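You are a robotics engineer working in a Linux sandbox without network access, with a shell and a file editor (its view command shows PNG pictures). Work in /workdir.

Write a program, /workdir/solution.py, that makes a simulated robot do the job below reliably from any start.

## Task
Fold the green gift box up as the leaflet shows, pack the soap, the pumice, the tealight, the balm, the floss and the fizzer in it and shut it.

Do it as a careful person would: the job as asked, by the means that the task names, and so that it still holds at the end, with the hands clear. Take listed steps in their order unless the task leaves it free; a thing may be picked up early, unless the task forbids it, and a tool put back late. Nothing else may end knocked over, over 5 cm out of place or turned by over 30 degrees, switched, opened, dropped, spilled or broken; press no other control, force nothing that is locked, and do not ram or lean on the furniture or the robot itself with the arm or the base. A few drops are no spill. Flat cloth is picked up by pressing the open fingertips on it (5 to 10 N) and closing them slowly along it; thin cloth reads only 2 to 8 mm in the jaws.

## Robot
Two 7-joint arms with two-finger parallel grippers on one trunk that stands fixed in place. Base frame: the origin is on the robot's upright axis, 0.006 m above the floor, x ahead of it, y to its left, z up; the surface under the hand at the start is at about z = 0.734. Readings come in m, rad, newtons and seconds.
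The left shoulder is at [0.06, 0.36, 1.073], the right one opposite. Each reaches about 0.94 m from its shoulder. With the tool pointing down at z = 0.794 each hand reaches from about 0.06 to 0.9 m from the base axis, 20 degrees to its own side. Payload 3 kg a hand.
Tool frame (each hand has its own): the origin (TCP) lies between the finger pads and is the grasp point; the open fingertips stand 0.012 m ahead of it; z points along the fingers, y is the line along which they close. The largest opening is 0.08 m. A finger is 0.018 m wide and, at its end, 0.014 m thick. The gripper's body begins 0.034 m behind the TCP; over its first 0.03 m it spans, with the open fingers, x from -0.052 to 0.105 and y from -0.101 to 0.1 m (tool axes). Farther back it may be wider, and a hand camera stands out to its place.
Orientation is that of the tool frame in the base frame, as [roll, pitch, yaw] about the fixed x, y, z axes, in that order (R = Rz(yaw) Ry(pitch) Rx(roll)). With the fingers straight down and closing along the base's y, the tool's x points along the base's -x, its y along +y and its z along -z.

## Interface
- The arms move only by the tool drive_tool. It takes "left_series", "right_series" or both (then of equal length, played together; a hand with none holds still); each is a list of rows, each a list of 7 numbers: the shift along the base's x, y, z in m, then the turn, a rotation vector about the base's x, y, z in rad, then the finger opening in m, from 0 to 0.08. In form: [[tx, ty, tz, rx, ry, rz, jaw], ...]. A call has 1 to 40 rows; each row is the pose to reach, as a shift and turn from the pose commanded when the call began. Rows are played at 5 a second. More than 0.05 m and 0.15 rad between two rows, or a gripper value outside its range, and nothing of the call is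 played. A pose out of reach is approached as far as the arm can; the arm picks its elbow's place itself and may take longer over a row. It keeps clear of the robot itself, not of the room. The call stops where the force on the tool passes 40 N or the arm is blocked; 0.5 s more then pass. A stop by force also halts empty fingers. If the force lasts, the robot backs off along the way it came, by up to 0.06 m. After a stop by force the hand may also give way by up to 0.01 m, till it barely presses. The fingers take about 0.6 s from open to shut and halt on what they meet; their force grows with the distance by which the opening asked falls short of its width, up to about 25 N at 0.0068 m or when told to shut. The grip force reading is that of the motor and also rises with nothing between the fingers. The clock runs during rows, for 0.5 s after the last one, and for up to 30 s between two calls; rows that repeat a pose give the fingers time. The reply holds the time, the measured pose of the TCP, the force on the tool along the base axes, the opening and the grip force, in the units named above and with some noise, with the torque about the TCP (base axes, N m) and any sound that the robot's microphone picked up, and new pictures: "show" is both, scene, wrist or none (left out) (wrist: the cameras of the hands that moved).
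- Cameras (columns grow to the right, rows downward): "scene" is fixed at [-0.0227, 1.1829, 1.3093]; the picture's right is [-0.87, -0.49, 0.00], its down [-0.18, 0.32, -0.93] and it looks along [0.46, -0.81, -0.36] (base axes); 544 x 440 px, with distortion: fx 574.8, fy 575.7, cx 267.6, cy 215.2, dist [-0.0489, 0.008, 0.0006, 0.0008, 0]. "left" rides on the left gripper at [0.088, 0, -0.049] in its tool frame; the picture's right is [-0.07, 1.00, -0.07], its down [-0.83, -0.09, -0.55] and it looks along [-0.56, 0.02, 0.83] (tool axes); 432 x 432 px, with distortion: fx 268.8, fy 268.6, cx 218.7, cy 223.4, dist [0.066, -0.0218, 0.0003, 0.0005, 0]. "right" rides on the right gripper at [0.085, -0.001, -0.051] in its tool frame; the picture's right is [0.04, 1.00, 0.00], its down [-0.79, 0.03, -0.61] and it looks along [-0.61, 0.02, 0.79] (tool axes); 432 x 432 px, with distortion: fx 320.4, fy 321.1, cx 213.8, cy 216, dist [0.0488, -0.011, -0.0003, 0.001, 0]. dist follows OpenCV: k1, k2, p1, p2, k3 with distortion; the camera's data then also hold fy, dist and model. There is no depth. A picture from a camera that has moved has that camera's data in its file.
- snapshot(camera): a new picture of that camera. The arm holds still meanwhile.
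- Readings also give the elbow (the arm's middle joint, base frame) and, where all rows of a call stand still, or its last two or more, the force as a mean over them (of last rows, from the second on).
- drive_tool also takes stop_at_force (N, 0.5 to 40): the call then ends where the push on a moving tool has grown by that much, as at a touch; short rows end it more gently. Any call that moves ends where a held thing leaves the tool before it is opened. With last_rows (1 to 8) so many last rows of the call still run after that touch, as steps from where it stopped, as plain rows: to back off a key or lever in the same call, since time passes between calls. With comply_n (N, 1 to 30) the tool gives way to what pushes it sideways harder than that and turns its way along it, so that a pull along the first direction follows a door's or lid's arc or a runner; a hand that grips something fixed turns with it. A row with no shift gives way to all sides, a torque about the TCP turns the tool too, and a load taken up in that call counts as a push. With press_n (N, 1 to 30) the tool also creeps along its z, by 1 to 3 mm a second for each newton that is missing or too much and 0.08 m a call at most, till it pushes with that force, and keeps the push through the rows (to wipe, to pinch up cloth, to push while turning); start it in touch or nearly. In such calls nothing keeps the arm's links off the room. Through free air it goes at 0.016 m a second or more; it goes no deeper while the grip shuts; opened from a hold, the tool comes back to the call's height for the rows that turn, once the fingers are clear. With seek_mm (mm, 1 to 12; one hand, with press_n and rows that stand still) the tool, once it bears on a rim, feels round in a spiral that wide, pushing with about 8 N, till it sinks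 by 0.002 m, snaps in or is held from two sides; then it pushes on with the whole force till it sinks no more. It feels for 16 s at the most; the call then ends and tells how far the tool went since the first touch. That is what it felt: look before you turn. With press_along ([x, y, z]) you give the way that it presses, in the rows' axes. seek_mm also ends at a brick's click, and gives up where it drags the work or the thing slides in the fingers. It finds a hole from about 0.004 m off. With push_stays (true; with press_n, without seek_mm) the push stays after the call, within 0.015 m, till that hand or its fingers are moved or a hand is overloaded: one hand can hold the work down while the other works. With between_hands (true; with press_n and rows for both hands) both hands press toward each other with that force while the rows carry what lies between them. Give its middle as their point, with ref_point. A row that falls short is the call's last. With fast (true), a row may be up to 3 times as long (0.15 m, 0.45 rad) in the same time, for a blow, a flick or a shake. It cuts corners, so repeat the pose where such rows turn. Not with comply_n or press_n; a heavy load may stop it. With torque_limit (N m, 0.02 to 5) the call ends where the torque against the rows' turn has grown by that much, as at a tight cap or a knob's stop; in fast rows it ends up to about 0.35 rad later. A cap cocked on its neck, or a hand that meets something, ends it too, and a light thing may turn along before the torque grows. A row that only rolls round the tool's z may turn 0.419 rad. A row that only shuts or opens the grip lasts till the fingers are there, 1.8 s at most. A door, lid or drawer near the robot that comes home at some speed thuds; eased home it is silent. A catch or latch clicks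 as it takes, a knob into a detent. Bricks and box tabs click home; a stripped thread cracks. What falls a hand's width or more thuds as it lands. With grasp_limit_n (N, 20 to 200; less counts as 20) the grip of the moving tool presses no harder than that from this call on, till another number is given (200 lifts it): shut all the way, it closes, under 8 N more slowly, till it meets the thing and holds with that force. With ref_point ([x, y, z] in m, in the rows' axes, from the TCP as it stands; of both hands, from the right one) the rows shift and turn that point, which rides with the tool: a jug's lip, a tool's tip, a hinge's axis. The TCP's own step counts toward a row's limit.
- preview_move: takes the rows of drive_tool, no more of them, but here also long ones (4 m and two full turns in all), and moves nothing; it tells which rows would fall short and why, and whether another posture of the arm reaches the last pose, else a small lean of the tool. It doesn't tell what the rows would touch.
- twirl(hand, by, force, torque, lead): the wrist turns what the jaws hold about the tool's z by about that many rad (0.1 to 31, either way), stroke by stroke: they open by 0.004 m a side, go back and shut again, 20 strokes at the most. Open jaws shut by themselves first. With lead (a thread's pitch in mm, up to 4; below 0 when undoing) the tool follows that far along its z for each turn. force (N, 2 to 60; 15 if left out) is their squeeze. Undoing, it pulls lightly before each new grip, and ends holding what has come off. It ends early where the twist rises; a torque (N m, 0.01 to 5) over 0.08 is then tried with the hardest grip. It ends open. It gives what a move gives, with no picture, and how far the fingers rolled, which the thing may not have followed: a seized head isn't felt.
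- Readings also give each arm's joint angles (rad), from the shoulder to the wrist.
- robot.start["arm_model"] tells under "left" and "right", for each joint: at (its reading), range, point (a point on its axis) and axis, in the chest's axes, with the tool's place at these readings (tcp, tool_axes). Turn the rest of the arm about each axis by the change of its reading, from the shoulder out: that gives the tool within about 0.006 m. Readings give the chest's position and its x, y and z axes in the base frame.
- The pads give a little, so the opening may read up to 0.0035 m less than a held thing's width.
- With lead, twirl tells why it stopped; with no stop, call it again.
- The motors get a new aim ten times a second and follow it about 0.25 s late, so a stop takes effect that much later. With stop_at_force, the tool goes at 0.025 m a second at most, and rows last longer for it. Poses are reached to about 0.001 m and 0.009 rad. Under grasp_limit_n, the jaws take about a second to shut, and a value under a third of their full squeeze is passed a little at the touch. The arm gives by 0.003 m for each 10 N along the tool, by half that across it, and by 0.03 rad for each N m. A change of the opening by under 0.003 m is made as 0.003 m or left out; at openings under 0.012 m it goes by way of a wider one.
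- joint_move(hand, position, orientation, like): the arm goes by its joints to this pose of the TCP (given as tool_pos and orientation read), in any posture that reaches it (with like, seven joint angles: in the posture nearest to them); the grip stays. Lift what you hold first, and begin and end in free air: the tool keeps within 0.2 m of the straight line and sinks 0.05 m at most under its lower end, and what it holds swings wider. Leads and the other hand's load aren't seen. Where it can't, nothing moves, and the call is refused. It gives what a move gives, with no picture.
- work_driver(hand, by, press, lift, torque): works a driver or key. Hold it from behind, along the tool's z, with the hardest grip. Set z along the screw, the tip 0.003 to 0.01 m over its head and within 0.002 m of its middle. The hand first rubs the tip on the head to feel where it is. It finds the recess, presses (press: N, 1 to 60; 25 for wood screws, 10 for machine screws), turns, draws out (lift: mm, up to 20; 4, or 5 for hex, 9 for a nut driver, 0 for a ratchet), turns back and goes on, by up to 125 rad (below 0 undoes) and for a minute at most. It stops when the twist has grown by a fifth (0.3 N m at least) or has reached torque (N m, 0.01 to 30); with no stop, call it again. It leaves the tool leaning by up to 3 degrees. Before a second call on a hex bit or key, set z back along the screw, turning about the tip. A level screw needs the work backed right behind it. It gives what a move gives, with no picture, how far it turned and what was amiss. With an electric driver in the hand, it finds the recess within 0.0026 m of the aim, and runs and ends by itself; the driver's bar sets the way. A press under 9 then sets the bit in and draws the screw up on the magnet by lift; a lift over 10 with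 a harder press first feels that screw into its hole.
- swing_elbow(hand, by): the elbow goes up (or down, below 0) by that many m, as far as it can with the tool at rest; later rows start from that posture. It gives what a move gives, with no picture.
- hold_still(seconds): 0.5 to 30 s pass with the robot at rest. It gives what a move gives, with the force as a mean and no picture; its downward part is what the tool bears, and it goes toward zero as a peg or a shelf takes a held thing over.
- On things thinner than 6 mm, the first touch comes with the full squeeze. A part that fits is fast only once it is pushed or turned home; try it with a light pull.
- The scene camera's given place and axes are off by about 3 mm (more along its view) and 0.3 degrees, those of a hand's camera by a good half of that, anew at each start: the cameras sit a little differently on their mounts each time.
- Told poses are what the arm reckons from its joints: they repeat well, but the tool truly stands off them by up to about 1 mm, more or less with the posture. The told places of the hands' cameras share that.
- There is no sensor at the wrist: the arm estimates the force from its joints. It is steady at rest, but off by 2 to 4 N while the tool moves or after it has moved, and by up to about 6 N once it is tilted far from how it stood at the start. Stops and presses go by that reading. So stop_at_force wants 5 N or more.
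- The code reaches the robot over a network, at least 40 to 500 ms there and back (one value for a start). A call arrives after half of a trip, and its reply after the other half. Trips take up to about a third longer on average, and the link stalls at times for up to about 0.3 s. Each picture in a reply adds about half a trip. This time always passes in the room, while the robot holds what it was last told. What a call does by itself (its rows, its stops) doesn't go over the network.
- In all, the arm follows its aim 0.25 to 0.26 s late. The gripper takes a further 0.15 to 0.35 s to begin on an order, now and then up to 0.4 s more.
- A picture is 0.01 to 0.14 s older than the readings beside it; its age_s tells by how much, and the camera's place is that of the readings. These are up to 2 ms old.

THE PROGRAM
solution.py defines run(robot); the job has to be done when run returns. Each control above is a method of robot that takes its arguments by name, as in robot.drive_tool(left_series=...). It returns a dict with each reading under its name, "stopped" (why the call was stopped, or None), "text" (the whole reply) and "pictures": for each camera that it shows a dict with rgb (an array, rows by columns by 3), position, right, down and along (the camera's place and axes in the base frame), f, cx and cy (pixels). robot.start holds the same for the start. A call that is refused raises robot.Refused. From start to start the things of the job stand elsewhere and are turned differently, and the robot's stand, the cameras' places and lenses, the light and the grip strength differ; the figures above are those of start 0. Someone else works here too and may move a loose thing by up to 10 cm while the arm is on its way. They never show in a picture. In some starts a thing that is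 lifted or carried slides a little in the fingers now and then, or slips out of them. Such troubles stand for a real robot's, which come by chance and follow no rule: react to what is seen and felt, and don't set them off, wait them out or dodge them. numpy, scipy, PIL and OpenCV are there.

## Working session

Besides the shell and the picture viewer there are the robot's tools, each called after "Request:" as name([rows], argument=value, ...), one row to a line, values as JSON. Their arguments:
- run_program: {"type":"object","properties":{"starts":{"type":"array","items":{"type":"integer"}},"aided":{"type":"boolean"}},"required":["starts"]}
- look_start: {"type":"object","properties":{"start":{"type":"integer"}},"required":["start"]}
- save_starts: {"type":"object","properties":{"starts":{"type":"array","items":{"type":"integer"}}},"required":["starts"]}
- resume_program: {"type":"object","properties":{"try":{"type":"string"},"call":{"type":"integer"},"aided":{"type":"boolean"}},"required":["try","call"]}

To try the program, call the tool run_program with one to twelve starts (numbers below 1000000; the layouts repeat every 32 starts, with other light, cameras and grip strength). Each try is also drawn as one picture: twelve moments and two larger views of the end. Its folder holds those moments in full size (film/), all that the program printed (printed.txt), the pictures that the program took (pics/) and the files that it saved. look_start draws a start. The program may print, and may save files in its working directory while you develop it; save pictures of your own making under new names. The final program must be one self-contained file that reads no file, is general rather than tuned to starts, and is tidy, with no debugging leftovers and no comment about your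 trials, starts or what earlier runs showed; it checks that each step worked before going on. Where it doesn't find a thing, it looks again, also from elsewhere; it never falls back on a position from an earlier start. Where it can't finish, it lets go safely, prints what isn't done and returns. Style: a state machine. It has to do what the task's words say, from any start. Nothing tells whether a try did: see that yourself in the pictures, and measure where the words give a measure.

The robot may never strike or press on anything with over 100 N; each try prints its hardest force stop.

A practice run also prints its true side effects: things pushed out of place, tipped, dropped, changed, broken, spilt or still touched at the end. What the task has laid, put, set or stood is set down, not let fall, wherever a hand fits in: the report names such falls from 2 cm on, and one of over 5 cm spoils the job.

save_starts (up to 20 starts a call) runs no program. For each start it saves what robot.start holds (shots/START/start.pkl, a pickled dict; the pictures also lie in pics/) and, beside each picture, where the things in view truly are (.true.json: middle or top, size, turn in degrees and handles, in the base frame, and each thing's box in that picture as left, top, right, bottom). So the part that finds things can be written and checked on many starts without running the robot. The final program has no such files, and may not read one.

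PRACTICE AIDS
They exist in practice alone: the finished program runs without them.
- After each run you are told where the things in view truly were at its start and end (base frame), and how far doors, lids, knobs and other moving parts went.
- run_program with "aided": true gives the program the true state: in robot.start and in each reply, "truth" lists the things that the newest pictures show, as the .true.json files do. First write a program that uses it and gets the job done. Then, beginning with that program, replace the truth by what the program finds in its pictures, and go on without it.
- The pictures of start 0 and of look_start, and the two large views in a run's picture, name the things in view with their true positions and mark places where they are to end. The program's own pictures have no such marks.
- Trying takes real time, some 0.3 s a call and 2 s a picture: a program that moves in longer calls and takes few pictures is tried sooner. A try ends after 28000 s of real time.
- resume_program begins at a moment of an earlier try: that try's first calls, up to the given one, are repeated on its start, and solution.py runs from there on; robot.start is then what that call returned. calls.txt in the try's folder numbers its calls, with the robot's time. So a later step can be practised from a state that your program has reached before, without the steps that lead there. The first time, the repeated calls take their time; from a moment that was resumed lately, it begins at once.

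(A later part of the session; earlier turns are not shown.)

```bash
cd /workdir && cat > dev/d <<'E'
#!/bin/bash
# d run from to [q]
awk -v a=$2 -v b=$3 '$1>=a && $1<=b' /workdir/runs/$1*/detail.txt | if [ -n "$4" ]; then cat; else sed 's/ q\[[^]]*\]//g'; fi | sed 's/  */ /g' | cut -c1-220
E
chmod +x dev/d; echo 47; grep -A0 -E "> (raise_sides (97|111)|turn_ears (1[4-9].|201)) " runs/063_start47/log.txt | cut -c1-110; dev/d 063_start47 102 104; dev/d 063_start47 146 150;  echo 62; grep -E "> raise_sides (67|81) " runs/063_start62/log.txt; dev/d 063_start62 76 80 q; echo 61;  grep -E "> raise_sides (69|83|95|107) " runs/063_start61/log.txt | cut -c1-100; echo 35; dev/d 063_start35 42 48; dev/d 063_start35 225 231; echo 50; dev/d 063_start50 297 302; grep "saw balm" runs/063_start50/log.txt;  grep -E "> turn_ears (108|120|132) " runs/063_start50/log.txt | cut -c1-100
```

```text
47
> raise_sides 97 t185  box sup 0.80 err [-0.6 -0.2] -0.3 at [21. 25.] 0 ls 93/92 lfe -38/-35 lbe -35/-35
--
> raise_sides 111 t209  box sup 0.79 err [-0.6 -0.1] -0.3 at [21. 25.] 1 ls 93/92 lfe -38/-35 lbe -34/-35
--
> turn_ears 140 t266  box sup 0.89 err [0.1 0.6] -0.1 at [-58.  24.] -0 ls 93/92 lfe -36/-35 lbe -34/-35 rs 93
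--
> turn_ears 152 t287  box sup 0.88 err [0.1 0.7] 0.3 at [-56.  88.] 0 ls 94/93 lfe -36 lbe -32/-32 rs 93/93 rf
--
> turn_ears 164 t306  box sup 0.81 err [0.3 0.2] -0.3 at [-56.  94.] 0 ls 93/92 lfe -35 lbe -31/-32 rs 93/93 r
--
> turn_ears 176 t325  box sup 0.86 err [0.4 1.1] -0.4 at [-56.  96.] 0 ls 94/92 lfe -35 lbe -31/-32 rs 93/93 r
--
> turn_ears 188 t344  box sup 0.81 err [0.5 0.4] 0.2 at [-56.  96.] 0 ls 94/92 lfe -35/-35 lbe -31/-32 rs 93/9
--
> turn_ears 201 t364  box sup 0.80 err [-0.4  0.8] -0.6 at [-56. 104.] 0 ls 94/92 lfe -35/-35 lbe -31/-32 rs 9
102 slide 729 |[-0.7 -0. 0.1] F[ 2 1 -2] w0.0 |[-0.1 0.1 0.1] F[1 3 1] w0.0 
103 slide 730 |[-0.1 -0.4 -0.7] F[ 0 -1 -2] w0.0 |[0.1 0.5 0.1] F[-1 4 1] w0.0 
104 slide 731 |[0. 0. 0.] F[ 0 -1 -3] w0.0 |[0. 0. 0.] F[-1 3 2] w0.0 
146 slide 730 |[-0.4 0.4 0.5] F[-2 0 -2] w0.0 |[-0.3 -0. 0. ] F[0 2 1] w0.0 
147 slide 731 |[-0.7 1.1 4.2] F[-4 5 12] w0.0 |[ 0.5 -0. 4.2] F[-2 0 14] w0.0 
148 slide 734 |[-0.1 0.9 0.5] F[-1 -1 -2] w0.0 |[ 0.6 -0.1 -0.9] F[-2 3 1] w0.0 
149 slide 735 |[ 0.8 1.4 -0.1] F[-1 4 0] w0.0 |[ 0.1 -1.1 -0.6] F[-1 -2 0] w0.0 
150 slide 736 |[0.2 1.7 0. ] F[-1 4 1] w0.0 |[ 0.3 -1. -0.4] F[-2 -1 -1] w0.0 
62
> raise_sides 67 t111  box sup 0.95 err [ 0.2 -0.7] -0.4 at [-76. 190.] -90 
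> raise_sides 81 t141  box sup 0.85 err [-0.8 -0.2] -0.4 at [-50.  15.] -32 
76 slide 731 |[0.2 0.6 3.9] F[-1 2 8] w0.0 q[-4, 86, 59, 47, -69, 66, -134] |[-0.8 1.1 4.4] F[-4 0 9] w0.0 q[0, 56, 45, 104, -55, 45, 68] 
77 slide 734 |[-0.4 -0.2 0.8] F[ 1 1 -1] w0.0 q[-5, 87, 62, 47, -73, 68, -133] |[0.3 0.2 0.2] F[-1 1 0] w0.0 q[-1, 56, 45, 105, -55, 45, 68] 
78 slide 735 |[2. 1.6 1. ] F[7 2 0] w0.0 q[-6, 87, 62, 50, -72, 69, -133] |[-2.6 1.3 -0.5] F[-6 0 1] w0.0 q[0, 56, 45, 103, -55, 46, 67] 
79 slide 736 |[0.4 1. 1.6] F[2 1 6] w0.0 q[-40, 59, 60, 126, -78, 49, -10] |[-0.4 -0. 0.3] F[-1 1 0] w0.0 q[-31, 54, 53, 121, -68, 44, -28] 
80 slide 737 |[-0.5 0.1 0.3] F[0 0 0] w0.0 q[-41, 58, 60, 127, -78, 49, -11] |[-0.3 0.2 -0. ] F[-1 0 0] w0.0 q[-32, 53, 53, 122, -68, 43, -29] 
61
> raise_sides 69 t111  box sup 0.82 err [-0.2  0. ] -0.3 at [ 65. 249.] -150 
> raise_sides 83 t138  box sup 0.87 err [0.3 0.3] -0.1 at [ -0. 141.] -84 
> raise_sides 95 t162  box sup 0.77 err [-0.3  0.5] 0.1 at [-0. 25.] 0 
> raise_sides 107 t194  box sup 0.84 err [-0.1  0.1] 0.4 at [ 0. 26.] 0 ls 92/92 lfe -36/-35 lbe -35
35
42 travel 684 |[-0.2 0. 0.5] F[ 0 -2 0] w80.0 |[-0.3 -0.4 -0.2] F[ 1 -2 1] w55.0 
44 take 1428 |[-0.1 0. 0.4] F[ 1 -1 0] w80.0 |[ 0.3 -0. 0.2] F[0 2 3] w55.0 
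45 take 1429 |[-0.1 -0.1 0.4] F[ 1 -2 0] w80.0 |[ 0.4 -0. 0.1] F[0 2 3] w37.2 
46 carry 1438 |[-0.2 0. 0.4] F[ 0 -1 0] w80.0 |[-0.3 0. 0. ] F[-1 1 1] w37.2 
47 set_down 1066 |[0. 0. 0.] F[1 0 1] w80.0 |[0. 0. 0.] F[ 0 -1 2] w37.0 
48 set_down 1068 |[0. 0. 0.1] F[0 0 1] w80.0 |[-0.1 -0.2 0. ] F[ 0 -1 2] w0.0 
225 roll_front 831 |[ 0.8 -0.2 1.5] F[0 0 2] w22.9 |[-0.3 -0.4 -0.2] F[0 0 1] w80.0 
226 roll_front 831 |[-0.2 -0.4 1.5] F[1 0 3] w18.1 |[-0.4 -0.5 -0.2] F[0 0 1] w80.0 
227 roll_front 831 |[-0.4 -0.6 1.3] F[ 2 -1 2] w13.2 |[-0.4 -0.5 -0.2] F[0 0 1] w80.0 
228 roll_front 831 |[-0.3 -0.2 1.3] F[ 2 -1 4] w9.2 |[-0.3 -0.4 -0.3] F[0 0 1] w80.0 
229 lock_front 845 |[-0.4 -0.3 1.3] F[ 2 -1 3] w9.2 |[ 0.1 -0.1 0. ] F[0 0 4] w0.0 
230 lock_front 846 |[-0.4 -0.2 1.3] F[ 3 -1 3] w9.2 |[-0. -0.6 9.3] F[-3 -6 29] w0.0 
231 lock_front 847 |[0. 0. 0.] F[1 1 0] w13.2 |[0. 0. 0.] F[ 0 -2 10] w2.9 
50
298 travel 684 |[-0.5 -0.2 0.4] F[-1 -2 0] w79.4 |[-0.5 -0.9 0.2] F[-1 0 0] w60.0 
300 take 1428 |[-0.3 -0.1 0.2] F[-1 -2 0] w79.4 |[-0.2 -0.6 0. ] F[0 0 2] w60.0 
301 take 1429 |[-0.2 -0.1 0.2] F[-1 -2 1] w79.4 |[-0.1 -0.6 0.1] F[0 0 2] w0.0 
302 take 1431 |[-0.2 -0.1 0.2] F[-1 -2 1] w79.4 |[-0.1 -0.6 0.1] F[0 0 2] w59.8 
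  saw balm 0.94 e[-0.6 -0.2] w-1 
  saw balm 0.95 e[0.4 0.5] w-1 
  saw balm 0.92 e[-0.3  0.2] w-1 
> turn_ears 108 t198  box sup 0.85 err [-1.  -0.3] -0.5 at [-0. 25.] -0 ls 94/92 lfe -36/-35 lbe -36
> turn_ears 120 t217  box sup 0.84 err [-0.8 -0.4] -0.4 at [-10.  88.] -0 ls 93/92 lfe -35 lbe -32/-
> turn_ears 132 t234  box sup 0.78 err [-1.3  0.3] 0.4 at [-10. 105.] -0 ls 94/92 lfe -36/-35 lbe -3
```

```bash
cd /workdir && wc -l src/*.py && cat dev/mk dev/use
```

```text
  225 src/a_geometry.py
  227 src/b_box.py
  141 src/c_things.py
  110 src/d_arms.py
  268 src/e_strokes.py
  106 src/f_handling.py
  391 src/g_job.py
 1468 total
#!/bin/bash
cd /workdir; cat src/[a-z]_*.py > dev/main.py
#!/bin/bash
cd /workdir; dev/mk
printf "import sys; sys.path.insert(0,'/workdir/dev')\nimport shim\ndef run(robot): shim.run(robot,%s)\n" "$1" > solution.py
cd dev; python -c "import shim"; python -m pyflakes main.py 2>/dev/null
```

```bash
cd /workdir && cat src/a_*.py src/b_*.py
```

```text
"""Fold the green gift box, pack the six things in it and shut it.

Lengths are in mm and angles in degrees. The box's own frame has its origin on the table under
the middle of its floor, x to the right and y toward the lid. A hand's pose is the vector
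[x, y, z, heading, tilt, roll, jaw]; the heading is the side on which its camera stands.
"""
import copy
import itertools
import re
from collections import Counter
from contextlib import suppress
from dataclasses import dataclass, replace

import cv2
import numpy as np
from scipy.ndimage import map_coordinates
from scipy.optimize import minimize
from scipy.spatial import ConvexHull
from scipy.spatial.transform import Rotation

SIDE = {-1: 'left', 1: 'right'}
FLIP = np.diag([1.0, -1.0, -1.0])
TIP, HALF, THICK = 12.0, 8.7, 13.5      # a fingertip's lead on the TCP, half width and thickness
REACH = 785                             # how far from its shoulder an upright hand works
WEIGHTS = (1, 2.5, 1.5)                 # how much brightness, red to green and green to blue count in an edge


class Trouble(Exception):
    """A step went wrong and may be tried again."""


class GiveUp(Exception):
    """The job can't be finished."""


# ---------------------------------------------------------------- geometry

def vec(*values):
    return np.array(values, float)


def unit(v):
    return v / np.linalg.norm(v, axis=-1, keepdims=True)


def cosd(angle):
    return np.cos(np.radians(angle))


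def sind(angle):
    return np.sin(np.radians(angle))


def wrap(angle, period=360):
    return (angle + period / 2) % period - period / 2


def rz(angle):
    c, s = cosd(angle), sind(angle)
    return np.array([[c, -s, 0], [s, c, 0], [0, 0, 1]])


def axes(q):
    """The tool's axes in a pose."""
    return Rotation.from_euler('ZYX', q[3:6], degrees=True).as_matrix() @ FLIP


def angles(tool_axes, near):
    """Heading (the one nearest to `near`), tilt and roll of these tool axes."""
    heading, tilt, roll = Rotation.from_matrix(tool_axes @ FLIP).as_euler('ZYX', degrees=True)
    return near + wrap(heading - near), tilt, roll


def pose(point, heading=180, tilt=0, roll=0, jaw=0, at=(0, 0, TIP)):
    """The pose that puts the tool's point `at` on `point`."""
    q = vec(0, 0, 0, heading, tilt, roll, jaw)
    q[:3] = np.asarray(point) - axes(q) @ at
    return q


def shifted(q, shift):
    return np.r_[q[:3] + shift, q[3:]]


def opened(q, jaw):
    return np.r_[q[:6], np.clip(jaw, 0, 80)]


def raised(q, z):
    return shifted(q, (0, 0, max(z - q[2], 0)))


def swung(q, point, axis, angle):
    """The pose turned about a line."""
    turn = Rotation.from_rotvec(np.radians(angle) * axis).as_matrix()
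    return np.r_[point + turn @ (q[:3] - point), angles(turn @ axes(q), q[3]), q[6]]


def from_shoulder(k, point):
    return np.r_[point[:2] - (60, -360 * k), 0]


def leaned(k, q, point):
    """The pose, leaned about the point toward the shoulder as far as the arm's reach needs."""
    axis = unit(np.cross(from_shoulder(k, q), (0, 0, 1)))
    for angle in range(0, 41, 2):
        lean = swung(q, point, axis, angle)
        if np.linalg.norm(from_shoulder(k, lean[:3] - 207 * axes(lean)[:, 2])) < REACH:
            break
    return lean


def finger(q, sign, rise=0):
    """Points round one finger, that far up from its tip."""
    corners = [(x, sign * (q[6] / 2 + y), TIP - rise) for x in (-HALF, 0, HALF) for y in (0, THICK + 0.35 * rise)]
    return q[:3] + np.array(corners) @ axes(q).T


class Frame:
    """A frame that lies on the table."""

    def __init__(self, origin, yaw):
        self.origin, self.yaw, self.turn = np.array(origin, float), yaw, rz(yaw)

    def point(self, x, y, z=0):
        return self.origin + self.turn @ vec(x, y, z)

    def local(self, points):
        return (points - self.origin) @ self.turn

    def toward(self, other, share):
        return Frame(self.origin + share * (other.origin - self.origin),
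                     self.yaw + share * wrap(other.yaw - self.yaw))

    def side(self, k, x, y, z, tilt=0, jaw=0, at=(0, 0, TIP), roll=0, swing=0):
        """A pose of the hand on side k (-1 left, 1 right), mirrored for the left one.

        Unswung, the camera points outward; `at` is (outward, toward the lid, along the fingers).
        """
        heading = 180 + wrap(self.yaw + 90) + k * (90 + swing)
        return pose(self.point(k * x, y, z), heading, tilt, k * roll, jaw, (at[0], -k * at[1], at[2]))


def robust_step(misfit, guess, spread, noise):
    """A better guess, with little heed to misfits beyond the noise; `spread` is how far it is apt to lie from 0."""
    now = misfit(guess)
    slopes = np.column_stack([misfit(guess + nudge) - now for nudge in 0.01 * np.eye(len(guess))]) / 0.01
    step, prior = np.zeros(len(guess)), (3 / spread) ** 2
    for scale in noise * np.geomspace(3, 1, 12):
        weighted = slopes.T / (1 + ((now + slopes @ step) / scale) ** 2)
        step = -np.linalg.solve(weighted @ slopes + np.diag(prior), weighted @ now + prior * guess)
    return guess + step


def read(image, pixels, order=1):
    return map_coordinates(image, [pixels[..., 1], pixels[..., 0]], order=order, mode='nearest')


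class View:
    """A picture from a hand's camera, less the part that its fingers hide."""

    def __init__(self, picture, hand, shift=0):
        self.eye = 1000 * np.asarray(picture['position'], float) + shift
        self.axes = np.column_stack([picture['right'], picture['down'], picture['along']])
        self.focal = vec(picture['f'], picture.get('fy', picture['f']))
        self.centre = vec(picture['cx'], picture['cy'])
        self.dist = picture.get('dist', np.zeros(5))
        r, g, b = np.moveaxis(np.log(cv2.GaussianBlur(np.float32(picture['rgb']), (0, 0), 0.7) + 10), 2, 0)
        self.colour = np.dstack([(r + g) / 2, r - g, g - b])
        self.clear = np.ones(r.shape, np.uint8)
        for sign in (-1, 1):
            outline = self.project(np.r_[finger(hand, sign, -2), finger(hand, sign, 45)])
            cv2.fillConvexPoly(self.clear, cv2.convexHull(np.int32(outline)), 0)
        self.clear = cv2.erode(self.clear, np.ones((13, 13)), borderValue=0)
        card = np.median(np.r_[(g - r)[(g - r > 0.14) & (g - b > 0.05)], np.full(500, 0.36)])
        self.green = np.float32(np.clip(np.minimum(g - r - 0.45 * card, g - b + 0.2) / (0.4 * card), -1, 1) * self.clear)
        self.green_shape = cv2.morphologyEx(self.green, cv2.MORPH_CLOSE, np.ones((7, 7)))[::2, ::2]

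    def corrected(self, error):
        """The view with its camera shifted (three lengths) and turned (three angles) in its own axes."""
        view = copy.copy(self)
        view.eye = self.eye + self.axes @ error[:3]
        view.axes = self.axes @ Rotation.from_rotvec(error[3:], degrees=True).as_matrix()
        return view

    def project(self, points):
        seen = (points - self.eye) @ self.axes
        x, y = np.moveaxis(np.clip(seen[..., :2] / np.maximum(seen[..., 2:], 1), -1.3, 1.3), -1, 0)
        k1, k2, p1, p2, k3 = self.dist
        r = x * x + y * y
        gain = 1 + r * (k1 + r * (k2 + r * k3))
        return self.centre + self.focal * np.stack(
            [x * gain + 2 * p1 * x * y + p2 * (r + 2 * x * x),
             y * gain + 2 * p2 * x * y + p1 * (r + 2 * y * y)], -1)

    def shows(self, pixels):
        return read(self.clear, pixels, order=0) > 0

    def plan(self, image, xs, ys, z):
        """The image laid out on a level plane (rows along x), and where it is known."""
        x, y = np.meshgrid(xs, ys, indexing='ij')
        pixels = self.project(np.dstack([x, y, np.full(x.shape, z)])).astype(np.float32)
        return (cv2.remap(image, pixels, None, cv2.INTER_LINEAR, borderMode=cv2.BORDER_REPLICATE),
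                self.shows(pixels))


def find_table_edge(groups, z, nearest, farthest):
    """The frame on the table's front edge: the line that is an edge in each group of views."""
    xs, ys = np.arange(180, 680, 1.5), np.arange(-540, 541, 6.0)
    slopes = np.tan(np.radians(np.arange(-12, 12.1, 0.2)))
    rows = np.arange(len(xs))[:, None] + slopes[:, None, None] * ys / 1.5
    columns = np.broadcast_to(np.arange(len(ys)), rows.shape)
    score = (xs > nearest) & (xs < farthest)
    for group in groups:
        total, count = 0, 0
        for view in group:
            image, known = view.plan(view.colour, xs, ys, z)
            rise = np.linalg.norm(np.gradient(cv2.GaussianBlur(image, (0, 0), 1.5), axis=0) * WEIGHTS, axis=2)
            total, count = total + np.tanh(rise / 0.05) * known, count + known
        total, count = (map_coordinates(np.float32(a), [rows, columns], order=1).sum(2) for a in (total, count))
        score = score * (total + 8) / (count + 30)
    slope, row = np.unravel_index(score.argmax(), score.shape)
    return Frame((xs[row], 0, z), -90 - np.degrees(np.arctan(slopes[slope])))


# ---------------------------------------------------------------- seeing the box

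class Panel:
    """One convex piece of the 3 mm card as it lies in the flat blank; its first edge is its crease."""

    def __init__(self, parent, corners, creases=(0,)):
        self.parent = parent
        self.corners = np.c_[np.array(corners, float), np.zeros(len(corners))]
        steps = np.roll(self.corners, -1, 0) - self.corners
        outward = unit(np.cross(steps, (0, 0, 1)))
        outward *= np.sign(outward[0] @ (self.corners[0] - self.corners.mean(0)))
        self.axis = np.cross((0, 0, 1), outward[0])
        self.solid = np.r_[self.corners + (0, 0, 1.5), self.corners - (0, 0, 1.5)]
        self.normals = np.r_[outward, [(0, 0, 1), (0, 0, -1)]]
        self.offsets = np.r_[np.sum(outward * self.corners, 1), 1.5, 1.5]
        self.is_green = np.r_[np.isin(np.arange(len(corners)), creases), True, True]
        counts = np.maximum(np.linalg.norm(steps, axis=1) // 4, 1).astype(int)
        edge = np.repeat(np.arange(len(corners)), counts)
        share = np.concatenate([(np.arange(n) + 0.5) / n for n in counts])
        self.rim = self.corners[edge] + share[:, None] * steps[edge]
        self.rim_along, self.rim_out = unit(steps)[edge], outward[edge]

    def hit(self, eye, rays):
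        """How far along each ray it meets the card, and whether the card is green there."""
        slope = rays @ self.normals.T + 1e-9
        reach = (self.offsets - self.normals @ eye) / slope
        entry = np.where(slope < 0, reach, -np.inf)
        met = entry.max(1) < np.where(slope > 0, reach, np.inf).min(1)
        return np.where(met, entry.max(1), np.inf), met & self.is_green[entry.argmax(1)]


def cut_blank():
    def strip(parent, y0, y1, half0, half1, creases=(0, 2)):
        return Panel(parent, [(-half0, y0), (half0, y0), (half1, y1), (-half1, y1)], creases)

    panels = {'floor': strip(None, -64, 64, 91.5, 91.5, range(4)),
              'front': strip('floor', -64, -102, 92.5, 92.5),
              'top': strip('front', -102, -109, 88, 88),
              'inner': strip('top', -109, -144, 88, 85.5, (0,)),
              'back': strip('floor', 64, 102, 91.5, 91.5),
              'lid': strip('back', 102, 220.3, 86.7, 86.7, range(4)),
              'flap': strip('lid', 220.3, 249, 81, 70.5, (0,))}
    for k, side in SIDE.items():
        for name, parent, corners, creases in (
                ('side', 'floor', [(91.5, -61), (91.5, 61), (128.5, 61), (128.5, -61)], (0, 1, 3)),
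                ('front ear', f'{side} side', [(95, -61), (126.7, -61), (126.7, -89), (117.5, -109), (95, -109)], (0,)),
                ('back ear', f'{side} side', [(95, 61), (126.7, 61), (126.7, 87), (117.5, 106), (95, 106)], (0,)),
                ('wing', 'lid', [(86.7, 107.5), (86.7, 213), (116, 202), (116, 141), (108, 126), (99, 114)], (0,))):
            panels[f'{side} {name}'] = Panel(parent, np.array(corners) * (k, 1), creases)
    return panels


PANELS = cut_blank()


class Box(Frame):
    """The box's place on the table and the angle of each crease."""

    def __init__(self, origin, yaw, folds=None):
        super().__init__(origin, yaw)
        self.folds = dict(folds or dict.fromkeys(PANELS, 0.0))

    def changed(self, names, change):
        """The box after a change of x, y, z, yaw and the named creases."""
        folds = {name: self.folds[name] + by for name, by in zip(names, change[4:])}
        return Box(self.origin + change[:3], self.yaw + change[3], self.folds | folds)

    def folded(self, folds):
        return Box(self.origin, self.yaw, self.folds | folds)

    def is_begun(self):
        return any(self.folds.values())

    def frames(self):
        """The turn and shift that carry each panel from the flat blank into the room."""
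        frames = {None: (self.turn, self.origin + (0, 0, 1.5))}
        turns = Rotation.from_rotvec([p.axis * self.folds[n] for n, p in PANELS.items()], degrees=True)
        for (name, panel), fold in zip(PANELS.items(), turns.as_matrix()):
            turn, shift = frames[panel.parent]
            frames[name] = turn @ fold, shift + turn @ (panel.corners[0] - fold @ panel.corners[0])
        del frames[None]
        return frames

    def solids(self):
        return [PANELS[name].solid @ turn.T + shift for name, (turn, shift) in self.frames().items()]

    def distance(self, points):
        """How far the points lie outside of it, seen from above."""
        hulls = [ConvexHull(solid[:, :2]).equations for solid in self.solids()]
        return np.min([np.max(points[..., :2] @ hull[:, :2].T + hull[:, 2], -1) for hull in hulls], 0)

    def cover(self, views):
        """How much more green than other ground the box's shape covers in the views."""
        solids, total = self.solids(), 0
        ends = np.cumsum([len(solid) for solid in solids])[:-1]
        for view in views:
            mask = np.zeros(view.green_shape.shape, np.uint8)
            for pixels in np.split(np.int32(8 * view.project(np.concatenate(solids))), ends):
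                cv2.fillConvexPoly(mask, cv2.convexHull(pixels), 1, shift=4)
            total += view.green_shape[mask > 0].sum()
        return total

    def edges(self, view, names=PANELS):
        """Where the view should show green ending: rim points by panel, pixels, outward normals."""
        frames, owners, rims, points, steps = self.frames(), [], [], [], []
        for name in names:
            panel, (turn, shift) = PANELS[name], frames[name]
            eye = (view.eye - shift) @ turn
            rim = panel.rim + (0, 0, 1.5 * np.sign(eye[2]))
            step = unit(np.cross(rim - eye, panel.rim_along))
            step *= np.sign(np.sum(step * panel.rim_out, 1, keepdims=True) + 1e-9)
            owners += [name] * len(rim)
            rims.append(rim)
            points.append(rim @ turn.T + shift)
            steps.append(step @ turn.T)
        owners, rims, points, steps = np.array(owners), *map(np.concatenate, (rims, points, steps))
        rays = np.r_[points - 1.3 * steps, points + 1.3 * steps] - view.eye
        reach, green = map(np.array, zip(*(PANELS[name].hit((view.eye - shift) @ turn, rays @ turn)
                                           for name, (turn, shift) in frames.items())))
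        first = reach.argmin(0)
        inside, outside = np.split(green[first, np.arange(len(rays))], 2)
        pixels = view.project(points)
        keep = inside & ~outside & (np.array(list(frames))[first[:len(points)]] == owners) & view.shows(pixels)
        return ({name: rims[keep & (owners == name)] for name in names}, pixels[keep],
                unit(view.project((points + steps)[keep]) - pixels[keep]))

    def support(self, views, names=PANELS):
        """The share of these panels' expected edges that the views bear out."""
        gaps = np.concatenate([edge_gaps(view, *self.edges(view, names)[1:], 2.0) for view in views])
        return np.isfinite(gaps).sum() / (len(gaps) + 4)

    def matches(self, view, reach):
        """Rim points by panel, the pixels at which the view shows them, and the edges' normals."""
        rims, pixels, normals = self.edges(view)
        return rims, pixels + edge_gaps(view, pixels, normals, reach)[:, None] * normals, normals

    def misfit(self, views, matches):
        frames, parts = self.frames(), []
        for view, (rims, found, normals) in zip(views, matches):
            points = np.concatenate([rim @ frames[name][0].T + frames[name][1] for name, rim in rims.items()])
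            parts.append(np.nan_to_num(np.sum((view.project(points) - found) * normals, 1)))
        return np.concatenate(parts)

    def snapped(self, views, names=(), z_spread=0.01):
        """The box with its place and the named creases fitted to the nearest edges."""
        spread = np.r_[30, 30, z_spread, np.full(1 + len(names), 30)]
        return self.changed(names, adjust(lambda by: (self.changed(names, by), views), spread))

    def fitted(self, views, names=()):
        """The box that fits the views, searched for from this one."""
        box, best = self, self.cover(views)
        outer = [name for name in names if 'ear' not in name]
        for size in (8, 4, 2):
            moves = np.diag(size * np.r_[1, 1, 0, 0.5, np.ones(len(outer))])
            for _ in range(12):
                before = best
                for move in np.r_[moves, -moves]:
                    trial = box.changed(outer, move)
                    cover = trial.cover(views)
                    if cover > best + 5:
                        box, best = trial, cover
                if best == before:
                    break
        box = box.snapped(views, outer)
        for name in names:
            if name.startswith(('left', 'right')):
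                trials = [box.folded({name: angle}) for angle in range(-48 if 'ear' in name else 0, 136, 3)]
                box = max(trials, key=lambda t: t.support(views, [name]) - abs(t.folds[name] - self.folds[name]) / 400)
        return box.snapped(views, names)

    def merit(self, views):
        return self.cover(views) * (1 + self.support(views))

    def found_in(self, views):
        """A box of this shape anywhere in these views of the table, roughly; or None."""
        xs, ys, z = np.arange(150, 1100, 4.0), np.arange(-750, 750, 4.0), self.origin[2]
        plans = [view.plan(view.green, xs, ys, z + 3) for view in views]
        green = np.float32(sum(image * known for image, known in plans) / (0.01 + sum(known for _, known in plans)))
        found = []
        for yaw in range(-180, 180, 4):
            shape = np.zeros((141, 141), np.float32)
            for solid in Box((0, 0, 0), yaw, self.folds).solids():
                cv2.fillConvexPoly(shape, cv2.convexHull(np.int32(np.round(solid[:, 1::-1] / 4 + 70))), 1)
            match = cv2.filter2D(green, -1, shape / shape.sum(), borderType=cv2.BORDER_CONSTANT)
            row, column = np.unravel_index(match.argmax(), match.shape)
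            found.append((match.max(), xs[row], ys[column], yaw))
        score, x, y, yaw = max(found)
        return Box((x, y, z), yaw, self.folds) if score > 0.5 else None


def edge_gaps(view, pixels, normals, reach):
    """How far along each normal green ends in the picture; nan where it doesn't within reach."""
    steps = np.arange(-reach, reach + 0.1, 0.5)
    green = read(view.green, pixels[:, None] + steps[:, None] * normals[:, None])
    before, after = green[:, :-1], green[:, 1:]
    gaps = np.where((before > 0) & (after <= 0), steps[:-1] + 0.5 * before / np.maximum(before - after, 1e-6), np.inf)
    gaps = gaps[np.arange(len(gaps)), np.abs(gaps).argmin(1)]
    return np.where(np.isfinite(gaps), gaps, np.nan)


def adjust(scene, spread):
    """The values for which the box and the views that `scene` makes of them agree best."""
    guess = np.zeros(len(spread))
    for reach in (11, 7, 4, 3):
        box, views = scene(guess)
        matches = [box.matches(view, reach) for view in views]
        guess = robust_step(lambda by: Box.misfit(*scene(by), matches), guess, spread, reach / 4)
    return guess


def camera_errors(blank, views):
    """How far each hand's camera is off its told place, from views (left, right, left ...) of the flat blank."""
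    def scene(guess):
        errors = np.split(guess, [6, 12])
        return blank.changed((), errors[2]), [view.corrected(errors[i % 2]) for i, view in enumerate(views)]

    return dict(zip(SIDE, np.split(adjust(scene, np.r_[np.tile([2, 2, 3, 0.2, 0.2, 0.2], 2), 30, 30, 0.2, 30]), [6, 12])))


def hand_error(blank, view):
    """How far a hand is off its reckoned place, from its view of the flat blank."""
    error = adjust(lambda by: (blank, [view.corrected(by)]), vec(9, 9, 9, 0.01, 0.01, 0.01))
    if blank.support([view.corrected(error)]) < 0.5:
        raise Trouble('the box is no longer where it was')
    return view.axes @ error[:3]
```

```bash
cd /workdir && cat src/c_*.py src/d_*.py
```

```text
# ---------------------------------------------------------------- seeing the things

@dataclass
class Kind:
    size: tuple         # length, width, height
    corner: float       # radius of the corners seen from above; None for an oval or a disc
    rim: tuple          # log(red / green) and log(green / blue) near the rim, and how far each strays
    core: tuple = None  # the same for a label in the middle


KINDS = {'soap': Kind((54, 36, 18), 3, (0.36, -0.08, 0.12, 0.14)),
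         'pumice': Kind((56, 37, 19.3), None, (0.04, 0.03, 0.09, 0.12)),
         'tealight': Kind((38, 38, 16), None, (0.03, 0.11, 0.09, 0.14)),
         'balm': Kind((43, 43, 18.3), None, (-0.5, -0.45, 0.35, 0.25)),
         'floss': Kind((46.3, 40.2, 17.2), 5, (0.02, 0.05, 0.09, 0.12), (-0.55, 0, 0.25, 0.18)),
         'fizzer': Kind((42, 42, 19), None, (0.15, 1.1, 0.14, 0.45))}
FACES = ((0, 1, 2), (0, 2, 1), (1, 2, 0))   # which sizes lie along, across and upright: flat, on edge, on end


@dataclass
class Thing:
    name: str
    place: np.ndarray   # the middle of its foot
    yaw: float = 0.0    # the direction of its length
    scale: float = 1.0
    face: tuple = FACES[0]
    score: float = 0.0

    @property
    def size(self):
        return np.take(KINDS[self.name].size, self.face) * vec(self.scale, self.scale, 1)

    @property
    def flat(self):
        return self.face == FACES[0]

    @property
    def round(self):
        return self.size[0] == self.size[1]

    def outline(self, count=48):
        """Evenly spread points round its foot, and the normals there."""
        half, corner = self.size[:2] / 2, KINDS[self.name].corner if self.flat else 3
        turn = np.arange(1, 362, 2)
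        ring = np.c_[cosd(turn), sind(turn)]
        ring = ring * half if corner is None else np.sign(ring) * (half - corner) + corner * ring
        way = np.r_[0, np.cumsum(np.linalg.norm(np.diff(ring, axis=0), axis=1))]
        marks = (np.arange(count) + 0.5) * way[-1] / count
        before, after = (np.column_stack([np.interp(marks + by, way, values) for values in ring.T]) @ rz(self.yaw).T[:2]
                         for by in (-0.3, 0.3))
        return self.place + (before + after) / 2, np.cross(unit(after - before), (0, 0, 1))

    def distance(self, points):
        """How far the points lie outside of it, seen from above."""
        ring, normals = self.outline(24)
        return np.max(points @ normals.T - np.sum(ring * normals, 1), -1)

    def contrast(self, view):
        """How well the view shows the outline of its top and the near side of its foot."""
        ring, normals = self.outline()
        near = np.clip(3 * np.sum(unit(view.eye - ring) * normals, 1), 0, 0.7)
        points, normals = np.r_[ring + (0, 0, self.size[2]), ring], np.r_[normals, normals]
        inner, outer = view.project(points - 1.4 * normals), view.project(points + 0.6 * normals)
        rise = np.column_stack([read(image, inner) - read(image, outer) for image in np.moveaxis(view.colour, 2, 0)])
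        sharp = np.tanh(np.linalg.norm(rise * WEIGHTS, axis=1) / 0.5) * view.shows(outer)
        return np.mean(sharp * np.r_[np.ones(len(ring)), near])

    def snapped(self, views):
        """The thing moved onto the sharpest outline close by."""
        def moved(by):
            return replace(self, place=self.place + (*by[:2], 0), yaw=self.yaw + 3 * by[2],
                           scale=np.clip(1 + 0.03 * by[3], 0.9, 1.1))

        def misfit(by):
            return -sum(moved(by).contrast(view) for view in views)

        start = min(itertools.product(range(-6, 7, 2), range(-6, 7, 2), [0], (-1.2, 1.2)), key=misfit)
        options = {'initial_simplex': start + np.eye(5, 4, -1), 'xatol': 0.05, 'fatol': 1e-3}
        return moved(minimize(misfit, start, method='Nelder-Mead', options=options).x)


class Patch:
    """A square of a view, laid out at the height of a thing's top."""

    def __init__(self, view, middle, reach, height=18, cell=2.0):
        xs, ys = (np.arange(at - reach, at + reach, cell) for at in middle[:2])
        self.places = np.dstack([*np.meshgrid(xs, ys, indexing='ij'), np.full((len(xs), len(ys)), middle[2])])
        self.cell, self.pad = cell, int(40 / cell)
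        image, self.known = view.plan(view.colour, xs, ys, middle[2] + height)
        self.colour = cv2.GaussianBlur(image, (0, 0), 0.8)
        dx, dy = np.gradient(self.colour * np.float32(WEIGHTS), cell, axis=(0, 1))
        rises = [np.linalg.norm(dx * cosd(angle) + dy * sind(angle), axis=2) for angle in range(0, 180, 15)]
        self.sharp = [self.padded(np.tanh(np.maximum(across - along, 0) / 0.05))
                      for across, along in zip(rises, rises[6:] + rises[:6])]

    def padded(self, image):
        return np.pad(np.float32(image * self.known), self.pad)

    def mean(self, images, offsets):
        """For each cell, the mean of the images at these offsets from it."""
        cells = np.round(offsets[:, :2] / self.cell).astype(int) + self.pad
        rows, columns = self.known.shape
        return sum(image[i:i + rows, j:j + columns] for image, (i, j) in zip(images, cells)) / len(cells)

    def tint(self, hue):
        """How well each cell has this colour, from 0 to 1."""
        stray = np.sum(((self.colour[..., 1:] - hue[:2]) / hue[2:]) ** 2, 2)
        return self.padded(1 / (1 + (stray / 2.5) ** 2))

    def search(self, name, allowed, face=None):
        """The best match among the allowed cells: lying flat and in its colours, or else by this face's outline."""
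        kind = KINDS[name]
        best = model = Thing(name, np.zeros(3), face=face or FACES[0])
        rim, core = self.tint(kind.rim), self.tint(kind.core or kind.rim)
        for yaw, scale in itertools.product([0] if model.round else range(0, 180, 10), (0.95, 1.01, 1.07)):
            ring, normals = replace(model, yaw=yaw, scale=scale).outline(32)
            turns = np.round(np.degrees(np.arctan2(normals[:, 1], normals[:, 0])) / 15).astype(int) % 12
            score = self.mean([self.sharp[turn] for turn in turns], ring) * allowed
            if face is None:
                score *= self.mean([rim] * 16, 0.82 * ring[::2]) * self.mean([core] * 8, 0.4 * ring[::4])
            cell = np.unravel_index(score.argmax(), score.shape)
            if score[cell] > best.score:
                best = replace(model, place=self.places[cell], yaw=yaw, score=score[cell])
        return best


def find_things(patches, is_allowed):
    """The things that these patches show, by name; a place goes to the thing that matches it best."""
    allowed, found = [is_allowed(patch.places) for patch in patches], {}

    def search(name):
        return max((patch.search(name, cells) for patch, cells in zip(patches, allowed)), key=lambda t: t.score)

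    matches = [search(name) for name in KINDS]
    while matches and (best := max(matches, key=lambda t: t.score)).score > 0.35:
        found[best.name] = best
        allowed = [cells & (np.linalg.norm(patch.places - best.place, axis=2) > 30) for patch, cells in zip(patches, allowed)]
        matches = [t if np.linalg.norm(t.place - best.place) > 30 else search(t.name) for t in matches if t is not best]
    return found


# ---------------------------------------------------------------- moving

# Joint angles with the hand 420 and 670 from the shoulder. Wide elbows keep the wrists apart and off their
# straight position while both hands work on the box; with the elbows up, a hand turns and reaches farthest.
ELBOWS_WIDE = vec(-63, 55, 101, 145, -61, 67, -11), vec(-31, 57, 72, 94, -56, 73, -38)
ELBOWS_UP = vec(25, -12, 10, 150, 0, 40, -55), vec(18, 28, 5, 98, 0, 54, -65)


class Arms:
    """Both arms, known by their sides k, and the pose that each was last told."""

    def __init__(self, robot):
        self.robot, self.reply, self.sounds, self.postures = robot, robot.start, '', ELBOWS_UP
        self.load = None    # while a thing is carried: the hand, the thing and the pose in which it was taken
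        self.camera_errors, self.wide_errors = dict.fromkeys(SIDE, np.zeros(6)), dict.fromkeys(SIDE, np.zeros(3))
        self.aim = dict.fromkeys(SIDE, pose((0, 0, 0), jaw=80))
        self.aim = {k: self.measured(k) for k in SIDE}
        views = {k: View(robot.start['pictures'][side], self.aim[k]) for k, side in SIDE.items()}
        self.mounts = {k: ((views[k].eye - q[:3]) @ axes(q), axes(q).T @ views[k].axes) for k, q in self.aim.items()}

    def error(self, k):
        return self.wide_errors[k] * (self.postures is ELBOWS_WIDE)

    def correct(self, k, error):
        """Note that, with wide elbows, the hand stands this far from where it is reckoned to."""
        self.wide_errors[k], self.aim[k] = self.wide_errors[k] + error, shifted(self.aim[k], error)

    def measured(self, k):
        place, turn, width = (np.asarray(self.reply[f'{SIDE[k]}_{name}']) for name in ('tool_pos', 'orientation', 'width'))
        turn = Rotation.from_euler('xyz', turn).as_matrix()
        return np.r_[1000 * place + self.error(k), angles(turn, self.aim[k][3]), 1000 * width]

    def held_up(self, k):
        """How far something keeps the hand above its aim."""
        return self.measured(k)[2] - self.aim[k][2]

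    def facing(self, k, eye, target, down=(1, 0, 0)):
        """The pose in which the hand's camera looks from `eye` at `target`."""
        along = unit(np.subtract(target, eye))
        right = unit(np.cross(down, along))
        place, camera_axes = self.mounts[k]
        return pose(eye, *angles(np.c_[right, np.cross(along, right), along] @ camera_axes.T, 180), 80, place)

    def rows(self, stages, step, turn):
        rows = [self.aim]
        for goals in stages:
            last = rows[-1]
            ways = [np.abs(q - last[k]) for k, q in goals.items()]
            count = int(max(max(np.linalg.norm(w[:3]) / step, np.hypot(w[3] + w[5], w[4]) / turn) for w in ways) - 1e-6) + 1
            rows += [{k: opened(last[k] + (q - last[k]) * n / count, q[6]) for k, q in goals.items()}
                     for n in range(1, count + 1)]
        return rows[1:]

    def go(self, paths, step=30, turn=8, wait=0, **options):
        """Lead the hands through their poses together, by `step` mm and `turn` degrees a row at most."""
        paths = {k: np.atleast_2d(path) for k, path in paths.items()}
        rows = self.rows([{k: path[min(i, len(path) - 1)] for k, path in paths.items()}
                          for i in range(max(map(len, paths.values())) + wait)], step, turn)
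        while rows:
            aims = dict(self.aim)
            try:
                self.play(rows[:40], options)
                rows = rows[40:]
            except Trouble as trouble:
                slip = re.search(r'row (\d+).*left the tool', str(trouble))
                if self.load or not slip:       # card may slide from between the fingers, a thing may not
                    raise
                rows = self.rows([aims | row for row in rows[int(slip[1]) - 1:]], step, turn)

    def play(self, rows, options):
        def change(start, q):
            turn = Rotation.from_matrix(axes(q) @ axes(start).T).as_rotvec()
            return np.r_[(q - start)[:3] / 1000, turn, q[6] / 1000].tolist()

        series = {f'{SIDE[k]}_series': [change(self.aim[k], row[k]) for row in rows] for k in rows[0]}
        self.order('drive_tool', rows[-1], **series, **options)

    def order(self, control, goals, **arguments):
        try:
            self.reply = getattr(self.robot, control)(**arguments)
        except self.robot.Refused as refusal:
            raise Trouble(refusal) from None
        self.aim.update(goals)
        self.sounds += str(self.reply.get('heard', ''))
        if self.reply['stopped'] or 'out of reach' in self.reply['text']:
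            self.aim = {k: opened(self.measured(k), self.aim[k][6]) for k in SIDE}
            raise Trouble(self.reply['stopped'] or 'a pose is out of reach')

    def travel(self, goals, z, **options):
        """Rise to this height, cross over and come down on the goals."""
        self.go({k: [raised(self.aim[k], z), raised(goal, z), goal] for k, goal in goals.items()}, 36, **options)

    def settle(self, goals, z, postures=None):
        """Travel to goals that lie in free air, and there take up these postures or regain the last ones."""
        with suppress(Trouble):
            self.travel(goals, z)
        postures = self.postures = postures or self.postures
        for k, q in goals.items():
            like = postures[0] + (postures[1] - postures[0]) * (np.linalg.norm(from_shoulder(k, q)) - 420) / 250
            off = np.degrees(self.reply[f'{SIDE[k]}_joint angles']) - like
            if abs(off[1]) > 8 or np.abs(off).max() > 30 or not np.allclose(self.aim[k][:6], q[:6]):
                place, turn = (q[:3] - self.error(k)) / 1000, Rotation.from_matrix(axes(q)).as_euler('xyz')
                self.order('joint_move', {k: opened(q, self.aim[k][6])}, hand=SIDE[k], position=place.tolist(),
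                           orientation=turn.tolist(), like=np.radians(like).tolist())

    def look(self, sides=SIDE):
        pictures = {k: self.robot.snapshot(camera=SIDE[k])['pictures'][SIDE[k]] for k in sides}
        return [View(pictures[k], self.measured(k), self.error(k)).corrected(self.camera_errors[k]) for k in sides]
```

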